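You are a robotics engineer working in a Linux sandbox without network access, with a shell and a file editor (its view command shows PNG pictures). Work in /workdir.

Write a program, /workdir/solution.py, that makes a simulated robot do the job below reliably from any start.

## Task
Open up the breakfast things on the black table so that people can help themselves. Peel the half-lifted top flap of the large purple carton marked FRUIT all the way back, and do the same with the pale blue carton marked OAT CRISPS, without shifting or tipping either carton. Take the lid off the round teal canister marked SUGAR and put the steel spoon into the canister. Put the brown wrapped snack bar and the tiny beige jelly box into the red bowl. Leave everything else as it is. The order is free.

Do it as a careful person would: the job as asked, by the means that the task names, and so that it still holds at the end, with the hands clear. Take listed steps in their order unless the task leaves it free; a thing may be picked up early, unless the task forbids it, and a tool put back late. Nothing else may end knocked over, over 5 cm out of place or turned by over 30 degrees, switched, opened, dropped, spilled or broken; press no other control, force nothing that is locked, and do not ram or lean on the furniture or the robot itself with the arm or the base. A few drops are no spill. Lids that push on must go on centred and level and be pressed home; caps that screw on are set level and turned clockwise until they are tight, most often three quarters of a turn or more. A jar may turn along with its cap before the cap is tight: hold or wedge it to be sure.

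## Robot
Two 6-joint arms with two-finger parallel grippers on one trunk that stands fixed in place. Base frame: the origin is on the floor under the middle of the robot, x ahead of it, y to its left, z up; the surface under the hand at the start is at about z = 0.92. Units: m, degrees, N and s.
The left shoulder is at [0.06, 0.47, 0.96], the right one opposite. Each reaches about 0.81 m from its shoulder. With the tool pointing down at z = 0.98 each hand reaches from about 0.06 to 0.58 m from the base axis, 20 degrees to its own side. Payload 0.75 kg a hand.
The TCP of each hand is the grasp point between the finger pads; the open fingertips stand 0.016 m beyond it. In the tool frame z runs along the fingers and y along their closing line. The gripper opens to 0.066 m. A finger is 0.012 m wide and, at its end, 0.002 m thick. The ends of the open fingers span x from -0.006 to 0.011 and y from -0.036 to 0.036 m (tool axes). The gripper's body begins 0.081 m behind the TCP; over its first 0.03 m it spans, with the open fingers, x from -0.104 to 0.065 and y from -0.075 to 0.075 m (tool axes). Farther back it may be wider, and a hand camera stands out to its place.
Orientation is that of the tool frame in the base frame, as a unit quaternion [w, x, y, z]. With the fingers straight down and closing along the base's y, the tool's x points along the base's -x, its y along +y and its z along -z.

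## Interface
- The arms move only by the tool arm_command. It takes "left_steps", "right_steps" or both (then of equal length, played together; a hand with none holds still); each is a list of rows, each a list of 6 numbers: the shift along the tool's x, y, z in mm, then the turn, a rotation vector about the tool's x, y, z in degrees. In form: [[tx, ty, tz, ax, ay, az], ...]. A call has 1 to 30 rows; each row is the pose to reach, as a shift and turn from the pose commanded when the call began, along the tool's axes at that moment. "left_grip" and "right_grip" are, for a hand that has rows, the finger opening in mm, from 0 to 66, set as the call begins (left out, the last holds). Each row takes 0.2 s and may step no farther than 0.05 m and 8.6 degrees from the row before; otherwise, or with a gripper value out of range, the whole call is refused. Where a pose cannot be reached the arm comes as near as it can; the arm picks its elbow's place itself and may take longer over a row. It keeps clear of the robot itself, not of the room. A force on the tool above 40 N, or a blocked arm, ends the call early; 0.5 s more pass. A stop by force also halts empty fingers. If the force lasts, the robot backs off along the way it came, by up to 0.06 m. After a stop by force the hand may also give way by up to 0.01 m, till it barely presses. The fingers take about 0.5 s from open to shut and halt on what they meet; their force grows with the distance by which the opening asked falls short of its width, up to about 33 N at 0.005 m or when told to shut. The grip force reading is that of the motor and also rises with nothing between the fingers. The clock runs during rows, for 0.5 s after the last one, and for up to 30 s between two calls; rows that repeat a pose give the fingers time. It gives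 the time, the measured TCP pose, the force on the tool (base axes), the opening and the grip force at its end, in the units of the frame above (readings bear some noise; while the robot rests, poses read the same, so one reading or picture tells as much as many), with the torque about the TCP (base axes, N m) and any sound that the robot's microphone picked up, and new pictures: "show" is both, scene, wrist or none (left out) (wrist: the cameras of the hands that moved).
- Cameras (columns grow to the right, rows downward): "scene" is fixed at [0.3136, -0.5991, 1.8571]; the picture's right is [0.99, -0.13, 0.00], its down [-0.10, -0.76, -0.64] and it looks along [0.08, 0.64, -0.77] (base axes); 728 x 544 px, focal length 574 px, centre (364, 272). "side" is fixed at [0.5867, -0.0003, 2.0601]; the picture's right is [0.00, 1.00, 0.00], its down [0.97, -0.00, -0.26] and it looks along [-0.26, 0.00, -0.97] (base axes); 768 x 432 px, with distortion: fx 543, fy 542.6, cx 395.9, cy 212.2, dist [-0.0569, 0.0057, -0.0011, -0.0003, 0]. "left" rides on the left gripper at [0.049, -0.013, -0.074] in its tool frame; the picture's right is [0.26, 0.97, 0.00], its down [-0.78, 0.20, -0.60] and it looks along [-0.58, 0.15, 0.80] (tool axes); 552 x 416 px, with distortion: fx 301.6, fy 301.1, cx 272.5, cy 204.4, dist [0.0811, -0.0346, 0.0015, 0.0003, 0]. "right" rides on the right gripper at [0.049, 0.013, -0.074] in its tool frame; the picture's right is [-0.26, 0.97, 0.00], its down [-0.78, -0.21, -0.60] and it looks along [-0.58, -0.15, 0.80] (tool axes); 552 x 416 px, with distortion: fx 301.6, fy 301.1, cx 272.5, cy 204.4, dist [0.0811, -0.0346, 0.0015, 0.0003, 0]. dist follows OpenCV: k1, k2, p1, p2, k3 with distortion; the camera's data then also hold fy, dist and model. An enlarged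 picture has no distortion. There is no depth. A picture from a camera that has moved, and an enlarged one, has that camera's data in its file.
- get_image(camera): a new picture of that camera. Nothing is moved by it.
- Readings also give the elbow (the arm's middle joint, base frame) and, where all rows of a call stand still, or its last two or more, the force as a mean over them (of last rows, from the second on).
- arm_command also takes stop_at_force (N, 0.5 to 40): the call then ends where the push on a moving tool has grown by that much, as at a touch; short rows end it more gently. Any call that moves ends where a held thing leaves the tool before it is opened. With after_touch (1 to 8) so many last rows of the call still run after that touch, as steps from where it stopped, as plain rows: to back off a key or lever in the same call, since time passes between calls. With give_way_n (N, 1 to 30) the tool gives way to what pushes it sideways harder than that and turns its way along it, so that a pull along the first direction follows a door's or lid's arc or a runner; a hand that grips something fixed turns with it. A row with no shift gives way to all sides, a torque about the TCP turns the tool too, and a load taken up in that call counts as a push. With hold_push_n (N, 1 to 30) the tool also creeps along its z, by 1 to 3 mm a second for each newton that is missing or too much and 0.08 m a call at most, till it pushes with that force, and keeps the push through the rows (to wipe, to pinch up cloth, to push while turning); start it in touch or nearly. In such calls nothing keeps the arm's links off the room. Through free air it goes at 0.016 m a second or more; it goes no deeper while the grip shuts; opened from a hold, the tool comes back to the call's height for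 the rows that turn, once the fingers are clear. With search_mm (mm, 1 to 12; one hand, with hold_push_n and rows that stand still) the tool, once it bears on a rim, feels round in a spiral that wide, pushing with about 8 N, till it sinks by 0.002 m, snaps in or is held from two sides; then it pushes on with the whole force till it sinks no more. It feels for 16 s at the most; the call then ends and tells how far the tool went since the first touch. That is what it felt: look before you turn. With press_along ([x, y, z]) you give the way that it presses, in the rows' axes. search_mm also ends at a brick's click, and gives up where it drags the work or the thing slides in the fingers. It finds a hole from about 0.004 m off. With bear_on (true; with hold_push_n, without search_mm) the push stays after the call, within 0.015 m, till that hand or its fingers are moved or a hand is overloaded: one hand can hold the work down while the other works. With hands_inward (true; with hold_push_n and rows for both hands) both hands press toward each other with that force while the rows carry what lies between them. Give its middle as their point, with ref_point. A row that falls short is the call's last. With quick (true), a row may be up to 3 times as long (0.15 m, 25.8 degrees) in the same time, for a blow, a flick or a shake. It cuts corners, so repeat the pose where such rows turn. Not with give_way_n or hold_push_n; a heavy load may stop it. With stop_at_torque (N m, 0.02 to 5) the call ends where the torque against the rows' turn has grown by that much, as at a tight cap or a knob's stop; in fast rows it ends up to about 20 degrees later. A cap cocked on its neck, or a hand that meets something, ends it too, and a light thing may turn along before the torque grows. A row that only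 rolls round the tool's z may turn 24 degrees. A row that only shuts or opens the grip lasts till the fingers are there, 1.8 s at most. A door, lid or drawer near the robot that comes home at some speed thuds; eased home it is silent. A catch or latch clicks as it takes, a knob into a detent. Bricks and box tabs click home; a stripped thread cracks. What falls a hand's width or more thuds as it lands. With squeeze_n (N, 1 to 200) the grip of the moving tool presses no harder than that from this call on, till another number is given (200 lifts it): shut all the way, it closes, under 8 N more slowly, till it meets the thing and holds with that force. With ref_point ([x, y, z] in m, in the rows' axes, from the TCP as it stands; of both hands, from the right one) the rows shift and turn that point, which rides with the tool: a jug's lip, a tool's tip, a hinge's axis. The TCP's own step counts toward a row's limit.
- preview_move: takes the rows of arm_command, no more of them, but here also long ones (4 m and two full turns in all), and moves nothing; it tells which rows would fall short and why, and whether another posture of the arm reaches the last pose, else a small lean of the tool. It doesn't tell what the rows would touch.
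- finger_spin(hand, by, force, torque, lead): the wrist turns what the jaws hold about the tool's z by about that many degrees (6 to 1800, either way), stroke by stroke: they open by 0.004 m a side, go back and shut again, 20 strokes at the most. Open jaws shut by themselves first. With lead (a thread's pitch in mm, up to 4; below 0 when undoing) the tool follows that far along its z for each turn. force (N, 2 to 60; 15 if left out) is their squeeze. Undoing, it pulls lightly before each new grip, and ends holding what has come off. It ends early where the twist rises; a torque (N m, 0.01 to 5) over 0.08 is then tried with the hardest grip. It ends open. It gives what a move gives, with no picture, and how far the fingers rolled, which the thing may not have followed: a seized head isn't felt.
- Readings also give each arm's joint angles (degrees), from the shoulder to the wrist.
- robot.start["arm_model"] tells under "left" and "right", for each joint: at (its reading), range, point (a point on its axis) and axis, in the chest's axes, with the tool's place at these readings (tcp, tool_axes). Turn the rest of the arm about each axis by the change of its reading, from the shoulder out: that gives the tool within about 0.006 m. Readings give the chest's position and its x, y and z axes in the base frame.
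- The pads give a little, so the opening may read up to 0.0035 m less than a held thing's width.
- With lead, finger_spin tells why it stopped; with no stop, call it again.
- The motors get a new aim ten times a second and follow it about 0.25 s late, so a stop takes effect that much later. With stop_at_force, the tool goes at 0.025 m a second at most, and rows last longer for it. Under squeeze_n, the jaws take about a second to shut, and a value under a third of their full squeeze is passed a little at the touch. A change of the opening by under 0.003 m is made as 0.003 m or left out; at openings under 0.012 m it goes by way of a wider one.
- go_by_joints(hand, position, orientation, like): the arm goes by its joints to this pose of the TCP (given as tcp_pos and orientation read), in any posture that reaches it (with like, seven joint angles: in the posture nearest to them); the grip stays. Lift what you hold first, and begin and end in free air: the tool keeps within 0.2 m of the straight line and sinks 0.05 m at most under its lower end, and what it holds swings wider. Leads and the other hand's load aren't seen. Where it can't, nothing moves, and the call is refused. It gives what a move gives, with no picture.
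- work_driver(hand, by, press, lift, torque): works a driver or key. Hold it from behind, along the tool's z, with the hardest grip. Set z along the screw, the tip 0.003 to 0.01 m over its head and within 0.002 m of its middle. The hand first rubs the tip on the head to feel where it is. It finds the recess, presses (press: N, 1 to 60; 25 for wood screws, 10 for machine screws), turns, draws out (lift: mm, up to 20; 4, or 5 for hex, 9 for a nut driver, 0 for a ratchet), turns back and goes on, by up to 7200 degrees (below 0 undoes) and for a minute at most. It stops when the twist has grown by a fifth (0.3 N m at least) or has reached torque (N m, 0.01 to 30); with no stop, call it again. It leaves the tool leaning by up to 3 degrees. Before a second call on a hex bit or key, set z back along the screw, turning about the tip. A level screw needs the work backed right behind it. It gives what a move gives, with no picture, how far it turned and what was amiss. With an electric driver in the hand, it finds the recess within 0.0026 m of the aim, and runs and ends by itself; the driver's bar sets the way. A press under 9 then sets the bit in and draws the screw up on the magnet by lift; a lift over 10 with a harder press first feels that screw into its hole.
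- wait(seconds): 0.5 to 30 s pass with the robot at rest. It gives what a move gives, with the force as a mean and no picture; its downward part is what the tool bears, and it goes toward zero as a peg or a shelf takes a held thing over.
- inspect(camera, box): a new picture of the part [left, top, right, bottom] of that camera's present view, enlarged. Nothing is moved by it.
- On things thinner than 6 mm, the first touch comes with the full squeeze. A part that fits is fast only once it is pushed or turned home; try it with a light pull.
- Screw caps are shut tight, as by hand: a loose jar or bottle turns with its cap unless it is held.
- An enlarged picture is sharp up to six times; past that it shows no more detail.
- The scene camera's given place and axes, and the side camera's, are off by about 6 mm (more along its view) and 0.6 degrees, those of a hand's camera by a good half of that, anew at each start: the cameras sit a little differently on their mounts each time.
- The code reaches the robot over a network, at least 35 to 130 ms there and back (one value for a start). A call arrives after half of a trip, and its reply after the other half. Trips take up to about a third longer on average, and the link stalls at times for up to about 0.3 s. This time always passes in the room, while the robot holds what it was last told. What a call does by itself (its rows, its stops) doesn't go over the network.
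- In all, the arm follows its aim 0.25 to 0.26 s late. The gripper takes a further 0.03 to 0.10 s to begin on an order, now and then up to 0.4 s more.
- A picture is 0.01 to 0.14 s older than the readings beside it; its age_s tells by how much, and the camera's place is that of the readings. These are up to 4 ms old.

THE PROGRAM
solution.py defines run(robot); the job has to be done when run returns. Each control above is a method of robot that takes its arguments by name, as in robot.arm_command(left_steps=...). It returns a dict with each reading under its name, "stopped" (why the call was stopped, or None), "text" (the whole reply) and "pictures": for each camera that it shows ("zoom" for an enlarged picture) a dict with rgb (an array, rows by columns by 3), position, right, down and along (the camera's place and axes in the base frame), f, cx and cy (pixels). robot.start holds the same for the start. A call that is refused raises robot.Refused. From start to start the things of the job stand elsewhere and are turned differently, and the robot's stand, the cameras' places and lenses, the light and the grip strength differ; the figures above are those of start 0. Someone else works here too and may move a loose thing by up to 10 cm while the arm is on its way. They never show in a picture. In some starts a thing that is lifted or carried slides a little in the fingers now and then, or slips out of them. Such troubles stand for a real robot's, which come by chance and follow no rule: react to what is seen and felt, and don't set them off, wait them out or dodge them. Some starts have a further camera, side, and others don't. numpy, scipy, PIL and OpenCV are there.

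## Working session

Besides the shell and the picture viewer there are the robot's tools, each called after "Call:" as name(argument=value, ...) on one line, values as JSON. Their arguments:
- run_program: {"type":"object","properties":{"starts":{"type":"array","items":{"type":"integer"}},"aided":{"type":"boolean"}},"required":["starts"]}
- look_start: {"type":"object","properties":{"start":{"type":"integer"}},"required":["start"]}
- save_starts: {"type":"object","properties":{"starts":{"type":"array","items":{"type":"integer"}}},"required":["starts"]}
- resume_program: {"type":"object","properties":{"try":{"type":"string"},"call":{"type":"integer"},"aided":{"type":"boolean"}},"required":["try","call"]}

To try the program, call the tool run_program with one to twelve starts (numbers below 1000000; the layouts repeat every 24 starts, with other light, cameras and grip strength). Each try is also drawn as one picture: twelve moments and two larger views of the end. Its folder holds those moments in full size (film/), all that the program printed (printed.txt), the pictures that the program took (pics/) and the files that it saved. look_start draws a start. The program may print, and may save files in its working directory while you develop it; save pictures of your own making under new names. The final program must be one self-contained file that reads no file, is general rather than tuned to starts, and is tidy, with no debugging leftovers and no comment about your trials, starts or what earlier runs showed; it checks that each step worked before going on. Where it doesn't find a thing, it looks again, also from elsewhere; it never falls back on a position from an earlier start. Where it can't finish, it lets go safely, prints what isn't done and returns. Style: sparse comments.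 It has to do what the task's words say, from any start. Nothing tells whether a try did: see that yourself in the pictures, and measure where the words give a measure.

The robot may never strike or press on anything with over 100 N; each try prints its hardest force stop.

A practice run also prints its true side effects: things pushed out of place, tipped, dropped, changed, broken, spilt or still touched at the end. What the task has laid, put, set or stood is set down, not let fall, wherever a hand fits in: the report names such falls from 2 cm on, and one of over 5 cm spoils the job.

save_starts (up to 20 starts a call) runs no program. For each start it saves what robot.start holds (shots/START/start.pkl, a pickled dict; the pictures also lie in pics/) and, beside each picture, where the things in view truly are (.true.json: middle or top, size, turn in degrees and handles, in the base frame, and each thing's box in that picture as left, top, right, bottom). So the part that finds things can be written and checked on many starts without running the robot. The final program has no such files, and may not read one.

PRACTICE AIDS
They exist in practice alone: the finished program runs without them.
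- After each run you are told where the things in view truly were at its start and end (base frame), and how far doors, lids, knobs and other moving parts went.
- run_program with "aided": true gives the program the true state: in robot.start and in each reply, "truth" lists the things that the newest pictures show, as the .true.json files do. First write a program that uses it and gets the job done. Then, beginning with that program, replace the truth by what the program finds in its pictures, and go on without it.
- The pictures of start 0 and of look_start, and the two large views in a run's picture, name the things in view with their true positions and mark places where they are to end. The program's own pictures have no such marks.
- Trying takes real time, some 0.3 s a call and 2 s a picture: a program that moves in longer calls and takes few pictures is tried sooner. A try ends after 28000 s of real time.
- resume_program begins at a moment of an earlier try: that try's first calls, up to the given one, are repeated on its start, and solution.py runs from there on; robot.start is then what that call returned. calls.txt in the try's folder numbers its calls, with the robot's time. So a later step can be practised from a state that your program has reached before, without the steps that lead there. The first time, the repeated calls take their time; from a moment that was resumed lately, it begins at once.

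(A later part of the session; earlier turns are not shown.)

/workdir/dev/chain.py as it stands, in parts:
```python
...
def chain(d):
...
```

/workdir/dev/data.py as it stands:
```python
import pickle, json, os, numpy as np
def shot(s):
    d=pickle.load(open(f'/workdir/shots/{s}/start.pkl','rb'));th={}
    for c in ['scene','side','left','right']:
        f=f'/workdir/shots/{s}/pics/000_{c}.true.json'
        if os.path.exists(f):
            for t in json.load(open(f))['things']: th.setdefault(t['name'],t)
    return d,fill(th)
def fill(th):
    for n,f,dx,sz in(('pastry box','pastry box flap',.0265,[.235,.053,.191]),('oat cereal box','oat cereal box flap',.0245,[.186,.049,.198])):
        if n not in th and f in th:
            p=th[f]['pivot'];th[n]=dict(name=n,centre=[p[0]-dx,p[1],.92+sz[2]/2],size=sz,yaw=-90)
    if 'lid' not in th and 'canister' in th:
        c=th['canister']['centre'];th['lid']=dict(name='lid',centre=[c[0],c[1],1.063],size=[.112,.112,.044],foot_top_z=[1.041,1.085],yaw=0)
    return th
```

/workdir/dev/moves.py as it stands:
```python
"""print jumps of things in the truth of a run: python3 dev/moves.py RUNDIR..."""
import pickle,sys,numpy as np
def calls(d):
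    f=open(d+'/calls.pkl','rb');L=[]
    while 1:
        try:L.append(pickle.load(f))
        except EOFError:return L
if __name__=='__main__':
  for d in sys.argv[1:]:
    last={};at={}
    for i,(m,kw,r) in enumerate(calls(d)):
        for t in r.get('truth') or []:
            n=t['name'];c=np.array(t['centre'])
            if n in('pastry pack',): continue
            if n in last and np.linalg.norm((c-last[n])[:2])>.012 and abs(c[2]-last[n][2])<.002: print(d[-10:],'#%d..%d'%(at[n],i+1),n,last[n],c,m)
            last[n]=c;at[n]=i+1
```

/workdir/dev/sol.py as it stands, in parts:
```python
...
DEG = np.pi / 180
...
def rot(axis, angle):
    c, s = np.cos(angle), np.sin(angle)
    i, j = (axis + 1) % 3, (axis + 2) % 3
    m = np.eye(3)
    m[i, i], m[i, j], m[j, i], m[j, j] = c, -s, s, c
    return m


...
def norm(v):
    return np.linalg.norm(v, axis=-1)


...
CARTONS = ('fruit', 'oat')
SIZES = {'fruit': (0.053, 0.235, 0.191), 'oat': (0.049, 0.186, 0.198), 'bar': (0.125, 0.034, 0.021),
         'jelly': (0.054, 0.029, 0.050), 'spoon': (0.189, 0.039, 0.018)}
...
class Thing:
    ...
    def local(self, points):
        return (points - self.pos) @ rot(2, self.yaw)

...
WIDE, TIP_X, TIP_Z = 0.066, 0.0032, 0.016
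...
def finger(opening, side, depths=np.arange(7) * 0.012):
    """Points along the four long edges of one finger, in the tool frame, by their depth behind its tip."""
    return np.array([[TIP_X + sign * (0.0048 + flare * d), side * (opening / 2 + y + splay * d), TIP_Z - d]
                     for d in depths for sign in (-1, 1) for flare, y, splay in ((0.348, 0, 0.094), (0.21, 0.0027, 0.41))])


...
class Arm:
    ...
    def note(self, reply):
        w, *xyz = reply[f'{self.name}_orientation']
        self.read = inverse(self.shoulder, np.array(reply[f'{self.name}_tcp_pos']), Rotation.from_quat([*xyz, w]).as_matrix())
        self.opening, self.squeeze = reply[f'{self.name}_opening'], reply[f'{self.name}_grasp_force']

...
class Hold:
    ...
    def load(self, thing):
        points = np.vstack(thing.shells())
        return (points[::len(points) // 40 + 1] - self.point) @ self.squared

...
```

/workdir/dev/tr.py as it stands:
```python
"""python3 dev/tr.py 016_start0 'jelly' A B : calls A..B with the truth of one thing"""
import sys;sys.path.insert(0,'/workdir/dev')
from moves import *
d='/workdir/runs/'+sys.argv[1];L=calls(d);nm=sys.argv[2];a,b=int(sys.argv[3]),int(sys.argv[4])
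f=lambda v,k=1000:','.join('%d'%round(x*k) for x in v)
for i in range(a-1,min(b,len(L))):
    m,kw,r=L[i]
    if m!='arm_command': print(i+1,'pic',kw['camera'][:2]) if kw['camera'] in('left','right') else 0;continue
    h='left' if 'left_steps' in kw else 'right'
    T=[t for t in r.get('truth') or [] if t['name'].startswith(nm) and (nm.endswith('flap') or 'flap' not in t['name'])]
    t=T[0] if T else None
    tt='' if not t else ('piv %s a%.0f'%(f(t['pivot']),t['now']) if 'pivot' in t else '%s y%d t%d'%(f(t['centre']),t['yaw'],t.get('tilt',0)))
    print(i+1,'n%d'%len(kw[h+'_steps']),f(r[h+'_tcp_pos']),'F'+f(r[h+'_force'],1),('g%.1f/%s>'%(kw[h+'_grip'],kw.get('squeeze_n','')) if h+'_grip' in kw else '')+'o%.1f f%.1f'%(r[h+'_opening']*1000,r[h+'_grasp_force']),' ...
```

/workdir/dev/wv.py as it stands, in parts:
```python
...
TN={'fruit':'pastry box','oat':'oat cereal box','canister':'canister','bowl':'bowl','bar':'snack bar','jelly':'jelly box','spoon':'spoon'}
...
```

View /workdir/view/m.png

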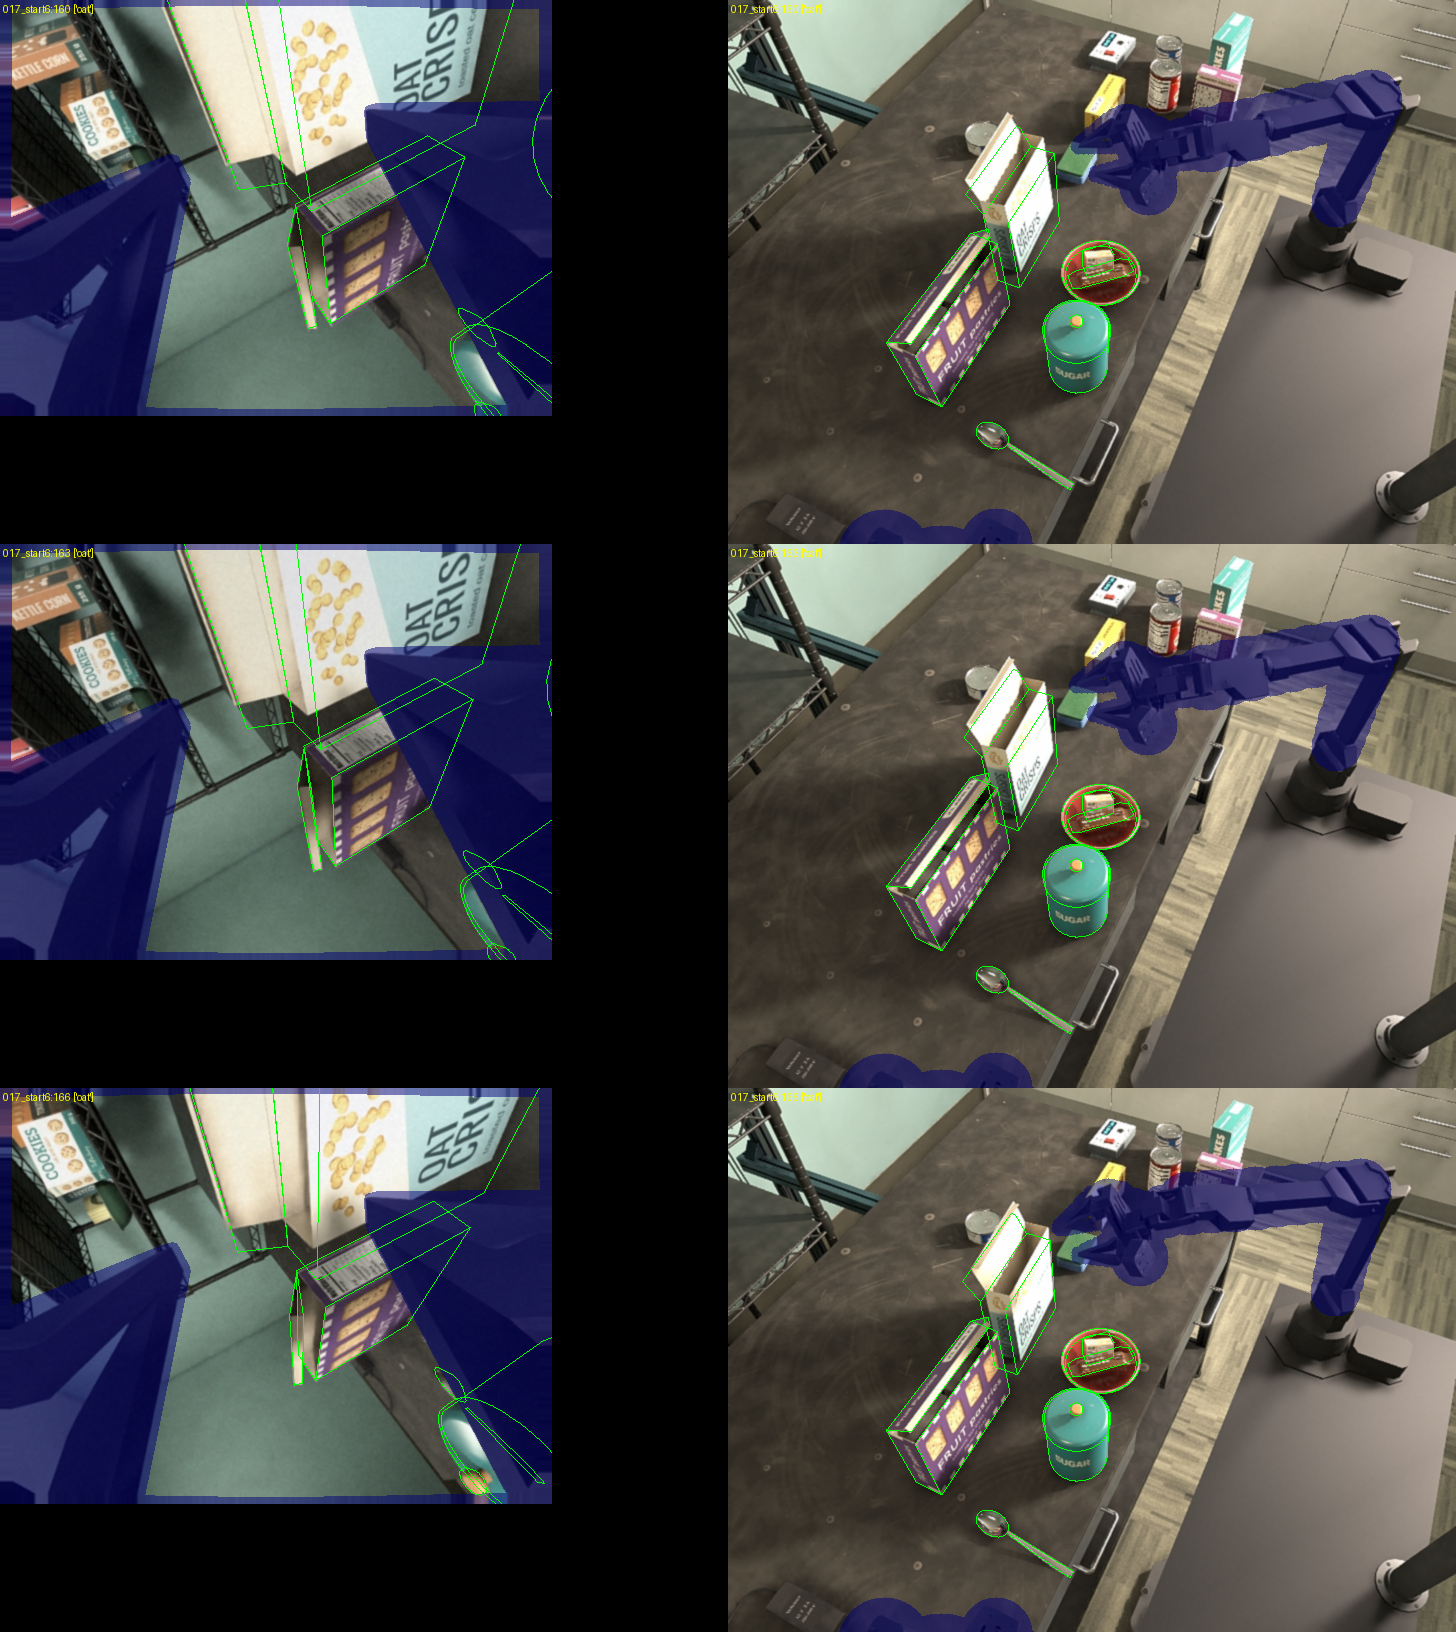

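```bash
cd /workdir; python3 dev/tr.py 017_start6 'oat cereal box flap' 150 167; python3 - <<'E'
import sys;sys.path.insert(0,'dev')
from moves import *
L=calls('runs/017_start6')
for i in (126,139,141,145,149,151,152,153,154,155,156,157,158,160,161,163,164,166,170):
    m,kw,r=L[i-1];print(i,m,r.get('time_s'),[(t['centre'],t['yaw'],t.get('tilt')) for t in r['truth'] if t['name']=='oat cereal box'])
E
```

```text
150 n4 658,-194,1177 F-20,-10,-8 o65.8 f0.1 | piv 662,-138,1114 a77 
151 n3 657,-197,1172 F-20,-12,-11 o65.8 f0.1 | piv 659,-138,1115 a77 
152 n2 654,-196,1169 F-21,-11,-11 o65.8 f0.0 | piv 656,-138,1115 a77 
153 n2 653,-196,1165 F-12,-7,-5 o65.8 f0.1 | piv 653,-138,1116 a77 
154 n2 652,-197,1164 F-5,-2,0 o65.8 f0.1 | piv 652,-138,1116 a77 
155 n2 652,-197,1163 F-13,-7,-5 o65.8 f0.2 | piv 652,-138,1116 a77 
156 n2 662,-195,1184 F-18,-10,-8 o65.8 f0.0 | piv 666,-138,1113 a77 
157 n5 637,-199,1220 F16,8,2 o65.8 f0.2 | piv 616,-149,1133 a116 
158 n5 479,-193,1180 F10,12,5 o65.8 f0.1 | piv 644,-168,1119 a111 
159 pic ri
161 n3 482,-193,1191 F-10,-9,-8 g66.0/>o65.8 f0.1 | piv 651,-167,1118 a111 
162 pic ri
164 n4 510,-189,1191 F-11,-7,-6 g66.0/>o65.8 f0.0 | piv 652,-167,1118 a111 
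165 pic ri
167 n3 521,-190,1187 F-12,-6,-5 o65.8 f0.2 | piv 651,-167,1118 a111 
126 get_image None [([0.6, -0.138, 1.019], -90.0, 0)]
139 arm_command 164.4 [([0.6, -0.138, 1.019], -90.0, 0)]
141 arm_command 166.8 [([0.602, -0.138, 1.019], -90.0, 1)]
145 arm_command 171.5 [([0.61, -0.138, 1.021], -90.0, 6)]
149 arm_command 176.2 [([0.617, -0.138, 1.022], -90.0, 10)]
151 arm_command 178.8 [([0.617, -0.138, 1.022], -90.0, 10)]
152 arm_command 179.8 [([0.616, -0.138, 1.021], -90.0, 9)]
153 arm_command 180.7 [([0.615, -0.138, 1.021], -90.0, 8)]
154 arm_command 181.7 [([0.614, -0.138, 1.021], -90.0, 8)]
155 arm_command 182.7 [([0.614, -0.138, 1.021], -90.0, 8)]
156 arm_command 183.9 [([0.621, -0.138, 1.022], -90.0, 12)]
157 arm_command 185.4 [([0.618, -0.16, 1.032], -73.0, 15)]
158 arm_command 187.1 [([0.623, -0.17, 1.02], -83.0, 2)]
160 get_image None [([0.634, -0.169, 1.02], -83.0, 4)]
161 arm_command 188.8 [([0.627, -0.17, 1.019], -83.0, 0)]
163 get_image None [([0.629, -0.169, 1.019], -83.0, 2)]
164 arm_command 190.5 [([0.627, -0.17, 1.019], -83.0, 0)]
166 get_image None [([0.626, -0.17, 1.019], -83.0, 0)]
170 arm_command 195.6 [([0.626, -0.17, 1.019], -83.0, 0)]
```

```bash
cd /workdir
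cat > dev/flaplog.py <<'E'
"""believed poses during flap pushes (new EKF) -> dev/flaplog.pkl"""
from chain import *
def one(d):
    out=[];L=calls(d)
    for J,n,views,names,found,truth,cpu in chain(d):
        if len(names)!=1 or names[0] not in CARTONS or not found: continue
        k=names[0];arm=views[0].camera;c=J.things[k];rows=[];keep=arm.read
        for m,kw,r in L[n:]:
            if m!='arm_command': break
            T=[t for t in r['truth'] if t['name']==TN[k]+' flap'][0];arm.note(r);pos,axes=arm.pose
            rows.append((c.local(pos)-np.multiply(c.size,[.5,0,1]),rot(2,-c.yaw)@axes,T['now'],T['pivot'][0],T['pivot'][2]))
        arm.read=keep
        if len(rows)>20 and rows[0][2]<45: out.append((d[5:],k,arm.side,rows))
    return out
from multiprocessing import Pool
pickle.dump(sum(Pool(2).map(one,sorted(glob.glob('runs/%s_start*'%sys.argv[1])),1),[]),open(sys.argv[2],'wb'))
E
OMP_NUM_THREADS=1 python3 dev/flaplog.py '01[67]*' dev/flaplog.pkl
cat > dev/flapsim.py <<'E'
import sys;sys.path.insert(0,'/workdir/dev')
from wv import *
TAB,BEND=.0135,105*DEG
def polygon(axes,side):
    P=(finger(WIDE,-side,(0,.03,.06))@axes.T)[:,[0,2]]
    return P[cv2.convexHull(np.float32(P*1000),returnPoints=False)[:,0]]   # ccw
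def u(a): return np.array([-np.cos(a),np.sin(a)])
def contact(P,w,th):
    """deepest contact: (depth, point, normal on the flap, kind)"""
    edge=w*u(th)+TAB*u(th-BEND);n=np.array([np.sin(th),np.cos(th)]);best=(-1,None,None,'')
    S=np.roll(P,-1,0)-P;N=np.c_[S[:,1],-S[:,0]]/norm(S)[:,None]
    for pt,kind in((edge,'tab'),(w*u(th),'top')):
        D=((pt-P)*N).sum(1);k=D.argmax()
        if -D[k]>best[0]: best=(-D[k],pt,N[k],kind)
    r=P@u(th);h=P@n;ok=(r>0)&(r<w)&(h<.006)
    if ok.any():
        k=np.where(ok,h,-9).argmax()
        if h[k]>best[0]: best=(h[k],P[k],n,'tip')
    return best
def sim(path,polys,w,H,mu,th=40*DEG,step=.0004):
    """rows per waypoint: flap angle, forward and backward tipping moment over the hinge's torque, kind of contact"""
    out=[]
    for a,b,P in zip(path,path[1:],polys[1:]):
        m=int(norm(b-a)/step)+1;fw=[];bw=[];kinds=''
        for i in range(1,m+1):
            Q=P+a+(b-a)*i/m;t0=th
            for _ in range(30):
                d,pt,n,kind=contact(Q,w,th)
                if d<2e-6: break
                arm=pt[1]*n[0]-pt[0]*n[1];last=pt,n,kind
                if arm<.004: return out+[(th/DEG,99,99,'lock')]
                th+=max(d/arm,1e-5)
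            if th>t0:
                pt,n,kind=last;t=np.array([n[1],-n[0]]);slip=((b-a)/m-(th-t0)*np.array([pt[1],-pt[0]]))@t
                f=n+mu*np.tanh(slip/step*8)*t;arm=pt[1]*f[0]-pt[0]*f[1]
                if arm<.002: fw.append(0);bw.append(30)
                else: f=f/arm;fw.append(1+f[0]*H);bw.append(-1-f[0]*H+f[1]*w)
                kinds=kind
        out.append((th/DEG,np.median(fw) if fw else 0,np.median(bw) if bw else 0,kinds))
    return out
if __name__=='__main__':
    mu=float(sys.argv[2])
    for run,k,side,rows in pickle.load(open(sys.argv[1],'rb')):
        if k!=sys.argv[3]: continue
        rows=rows[:-3];w,_,H=SIZES[k];path=[r[0][[0,2]]+[.0005,0] for r in rows];polys=[polygon(r[1],side) for r in rows]
        o=sim(path,polys,w,H,mu);z=rows[5][1][:,2]
        print(run,'az%.0f p%.0f'%(np.arctan2(z[1],z[0])/DEG,-np.arcsin(z[2])/DEG),' '.join('%.0f%+.0f%s%s%s'%(r[2],a-r[2],kd[1:2],('F%.1f'%f if f>b else 'B%.0f'%b),'[%+.0f]'%(1000*(r[3]-p[3])) if abs(r[3]-p[3])>.0015 else '') for (a,f,b,kd),r,p in zip(o,rows[1:],rows) if kd and r[2]<125))
E
OMP_NUM_THREADS=1 python3 dev/flapsim.py dev/flaplog.pkl 1 oat;OMP_NUM_THREADS=1 python3 dev/flapsim.py dev/flaplog.pkl 1 fruit
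```

```text
016_start0 az29 p26 40+1aF7.2 44+0aF2.2 50+0aB2 55+0aF6.0 62+0aF4.6 68-0aF5.2 74-1aB5 83-1aB5 89-2aB5 94-2aB20 98-2aF5.1 99-2aF5.1 103-1iF5.4 106-1iF7.1 112-1iF4.3 117-1iF7.8 122-1iF3.2
016_start1 az42 p26 42-1aF8.7 48+1aF7.8 51-0aB1 56-1aB1 61-1aB1 70-1aF4.2 74-2aF5.5 83-3aF1.2 94-8aB5[-5] 106-13aB9[-4] 107-8aF2.4[+2] 107-4aB30[+2] 107-1aF5.2[+3] 107+1aF5.2[+2] 107+5aF5.9[+2] 109+6aF5.3[+4] 111+6aF5.3 111+6aF5.3 111+10iF3.2 116+11iF5.9 120+10iF8.0
016_start10 az1 p26 41+1aB2 45+1aB3 50+0aF5.6 58+0aF3.6 63+0aF5.1 69+0aF3.0 75+0aB4 83+1aB15 87+0aF4.9 89+1iF4.9 92+2iF6.0 98+2iF5.8 103+2iF5.5 106+2iF4.6 114+2iF7.6 117+1iF4.9 122+1iF3.0
016_start3 az14 p26 40+1aF5.4 45+1aB2 54+0aF2.2 59+0aF5.0 64+1aF5.2 69+0aF5.1 78-0aB9 86-1aB11 89-1aF5.0 91+2iF6.2 94+2iF6.2 100+3iF5.6 104+3iF7.3 108+2iF4.3 114+2iF7.4 122+3iF3.4 125+2iF9.2
016_start4 az15 p26 43-1aF6.3 48-2aB3 54-1aF5.6 61-2aF2.3 66-1aF5.2 74-3aB4 85-7aB11[-2] 93-9aB26[-2] 98-10aF4.9 101-10aF4.9 102-9iF5.0 103-4iF6.2[+2] 106-3iF6.7 107-0iF4.6 113-0iF7.1 118+0iF6.7 122+0iF3.1
016_start5 az1 p26 42-1aF5.3 47-1aB1 53-2aF5.6 61-2aB1 65-2aF5.1 73-2aF4.9 81-4aB12[-3] 98-12aB30[-8] 100-7aF4.9 100-5aF5.0 101-4iF5.4 104+0iF5.4 106+2iF7.0 110+2iF4.1 116+2iF7.9 120+3iF5.2 123+3iF2.5
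017_start10 az12 p29 46-0aF5.5 52-0aF4.9 58-0aF1.6 65-0aB4 72-2aB4 76-1aF5.1 80-1iF5.0 89-1iF6.0 96-1iF6.4 102-1iF6.0 110-1iF8.0 118-1iF8.0
017_start3 az40 p26 40+4aF8.3[+2] 45+6aF7.3[+2] 51+5aF1.0 60+4aF1.4 68+2aB2[-2] 75+1aB3 80+1aF5.4 82+3iF5.3 90+3iF6.8 100+1iF7.4 108+2iF7.6 114+2iF8.4 120+2iF8.2
017_start5 az0 p29 44-2aF6.4 51-2aB3 58-2aF5.2 66-3aB5[-2] 75-4aB1 78-3aF5.0[+2] 81-3iF4.9 84+1iF7.4 93+0iF6.7 102+1iF6.3 108+2iF7.7 115+1iF7.6 122+2iF3.0
017_start6 az11 p26 42-0aF5.9 49-1aF4.7 56-1aF2.7 63-1aB4 69-2aB6 75-2iF5.0 76+7iF6.6[+4] 76+14iF7.1[+4] 76+23iF7.3[+5] 76+30iF6.9[+2] 76+36iF8.0[+5] 77+42iF8.4[+3] 77+51iF3.1[+3] 77+58iF8.6[+5] 77+69iF1.1[+2] 77+75iF8.3[+4] 77+80iB-0[-3] 77+83iB1[-3] 77+88iB1[-3] 77+90iB2 77+93iB3
016_start0 az-0 p26 52-0aB3 54-1aF4.9 57-1aF4.8 68-1iF3.3 75-2iF6.2 81-1iF4.9 87-1iF5.3 93-1iF5.8 98-1iF5.9 102-1iF5.7 108-1iF6.7 112-1iF4.4 118-1iF6.5 123-1iF7.1
016_start1 az0 p26 41-1aB3 48-1aF5.2 53-1aF4.6 59-1aF4.9 64-1aB2 70-1aF2.2 77-2aB6 82-2aB22 88-3aF4.5 91-1iF5.5 94-1iF5.6 100-1iF5.1 106-1iF5.4 111-0iF6.9 114-1iF6.0 122-1iF3.1 124-0iF7.7
016_start10 az-25 p26 42+0aB1 47-0aB2 52-0aF4.6 56-1aF5.3 62-0aB2 70-1aF2.3 76-1iB2 81-1iF4.8 88-1aB11 93-1iF5.6 96-0iF5.9 102-0iF6.0 106+0iF6.2 112+0iF3.9 114+0iF7.0 120+0iF5.5
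016_start3 az-0 p26 48-2aB3[-3] 50-1aF5.1[+2] 54-1aF5.0 61-1aF3.7 65-1aF4.1 70-2aF2.3 80-3aB10[-2] 91-7aB30[-5] 97-8aF4.0 96-6aF4.5[+4] 96-5aF4.5[+2] 99-4iF4.6 103-2iF5.8 105-2iF5.4 108+0iF4.1 115+1iF3.6 120+1iF3.1 122+0iF7.4
016_start4 az1 p26 44-1aB2 48-0aF5.2 54-1aF1.2 59-0aF4.8 64-0aF1.9 72-1aB4 77-1aB13 84-2aB6 88-1aF4.2 91-1iF4.5 95-0iF5.3 100-0iF5.6 104-0iF4.5 108-0iF6.6 114-0iF3.8 120-0iF7.1 124-0iF3.1
016_start5 az-28 p26 43-2aF6.2 44-2aF6.1 48-2aB2 53-3aB2 61-3aB3 64-3aF5.0 70-3aF4.5 77-4aB5 84-5aB6 92-7aB7[-2] 107-15aB30[-9] 108-12aF4.4[+2] 112-10aF4.6 112-7aB30 113-2aB30[+2] 112+4aF5.1[+4] 107+10aF5.0[+5] 103+17aF5.1[+6] 91+35iF2.6[+3] 96+34iF6.8 96+35iF1.5 102+40iF0.9 104+38iF7.2 109+36iF7.0 119+37iF-0.4 119+37iB-0
017_start10 az-25 p29 42-0aF6.1 48-1aF6.2 54-1aF1.6 62-1aF2.3 68-1aB3 74-1aB4 80-2iF4.8 88-2iF6.1 96-1iF6.3 104-1iF7.1 109-1iF7.4 116-1iF7.5 122-0iF7.7
017_start3 az1 p29 41-1aF5.1 46-1aF2.5 53-1aF1.0 59-1aF4.7 66-2aF0.9 73-3aB7[-2] 78-3aF4.5[+2] 79-3aF4.5 86+0iF5.1 92+1iF5.8 98+1iF6.2 104+1iF6.3 110+1iF6.6 117+1iF3.3 124+2iF7.5
017_start5 az-28 p26 42-1aF6.3 47-1aF5.6 56-2aB1 61-2aB1 69-3aB2 74-3aB5 80-4aF1.3 86-4aF4.5 91-5iF4.5 96-4iF5.5 103-2iF5.9 108-2iF6.2 112-1iF6.3 116+2iF6.9 106+16iF6.8[+7] 112+16iF6.7 121+16iF1.4
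017_start6 az-23 p26 45-1aF5.7 52-1aF2.7 58-1aF4.4 65-3aB2 73-2iF3.9 79-2iF7.9 87-2iF7.2 95-1iF6.7 103-1iF6.3 111-1iF7.7 118-0iF8.3 122-0iF8.2
```

```bash
cd /workdir && ls && ls dev src && wc -l src/*
```

```text
dev
pics
runs
shots
solution.py
src
start0
view
dev:
build.py
cams16.pkl
cams17.pkl
chain.out
chain.py
cmds.py
data.py
dry.py
e1.py
e10.py
e2.py
e3.py
e4.py
e5.py
e6.py
e7.py
e8.py
e9.py
ed.py
errmodel.py
errmodel2.py
errmodel3.py
errmodel4.py
errmodel5.py
fing.py
fing2.py
flaplog.pkl
flaplog.py
flapsim.py
ik.py
jt.py
kin.py
lagfit.py
lagfit2.py
layout.py
lib0.py
model_cams.pkl
model_params.pkl
mont.py
mounts.pkl
moves.py
obs.pkl
ov.py
play.py
pnp.py
poses.py
rec.py
replay.py
shape.out
shape.py
shape2.py
sol.py
survey.py
t.py
t_cams.py
t_fixed.py
t_flap.py
t_free.py
t_free2.py
t_jelly.py
t_map.py
t_margin.py
t_plan.py
t_shape.py
t_shape2.py
t_shape3.py
t_survey.py
t_tip.py
t_world.py
t_z.py
tex_left.npy
tex_right.npy
tr.py
truecam.pkl
truecam.py
truecam2.py
v1.py
v2.py
v3.py
wv.py
x_j.pkl
x_jm.pkl
x_jt.pkl
x_jtb.pkl
x_jtg.pkl
x_jtm.pkl
x_jtmr.pkl
x_jts.pkl
x_jw.pkl
x_jwt.pkl
x_ntm.pkl

src:
a_head.py
b_things.py
c_view.py
d_find.py
e_kinematics.py
f_arm.py
g_world.py
h_plan.py
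i_job.py
  100 src/a_head.py
  115 src/b_things.py
  162 src/c_view.py
  101 src/d_find.py
   52 src/e_kinematics.py
  307 src/f_arm.py
  219 src/g_world.py
  193 src/h_plan.py
  345 src/i_job.py
 1594 total
```

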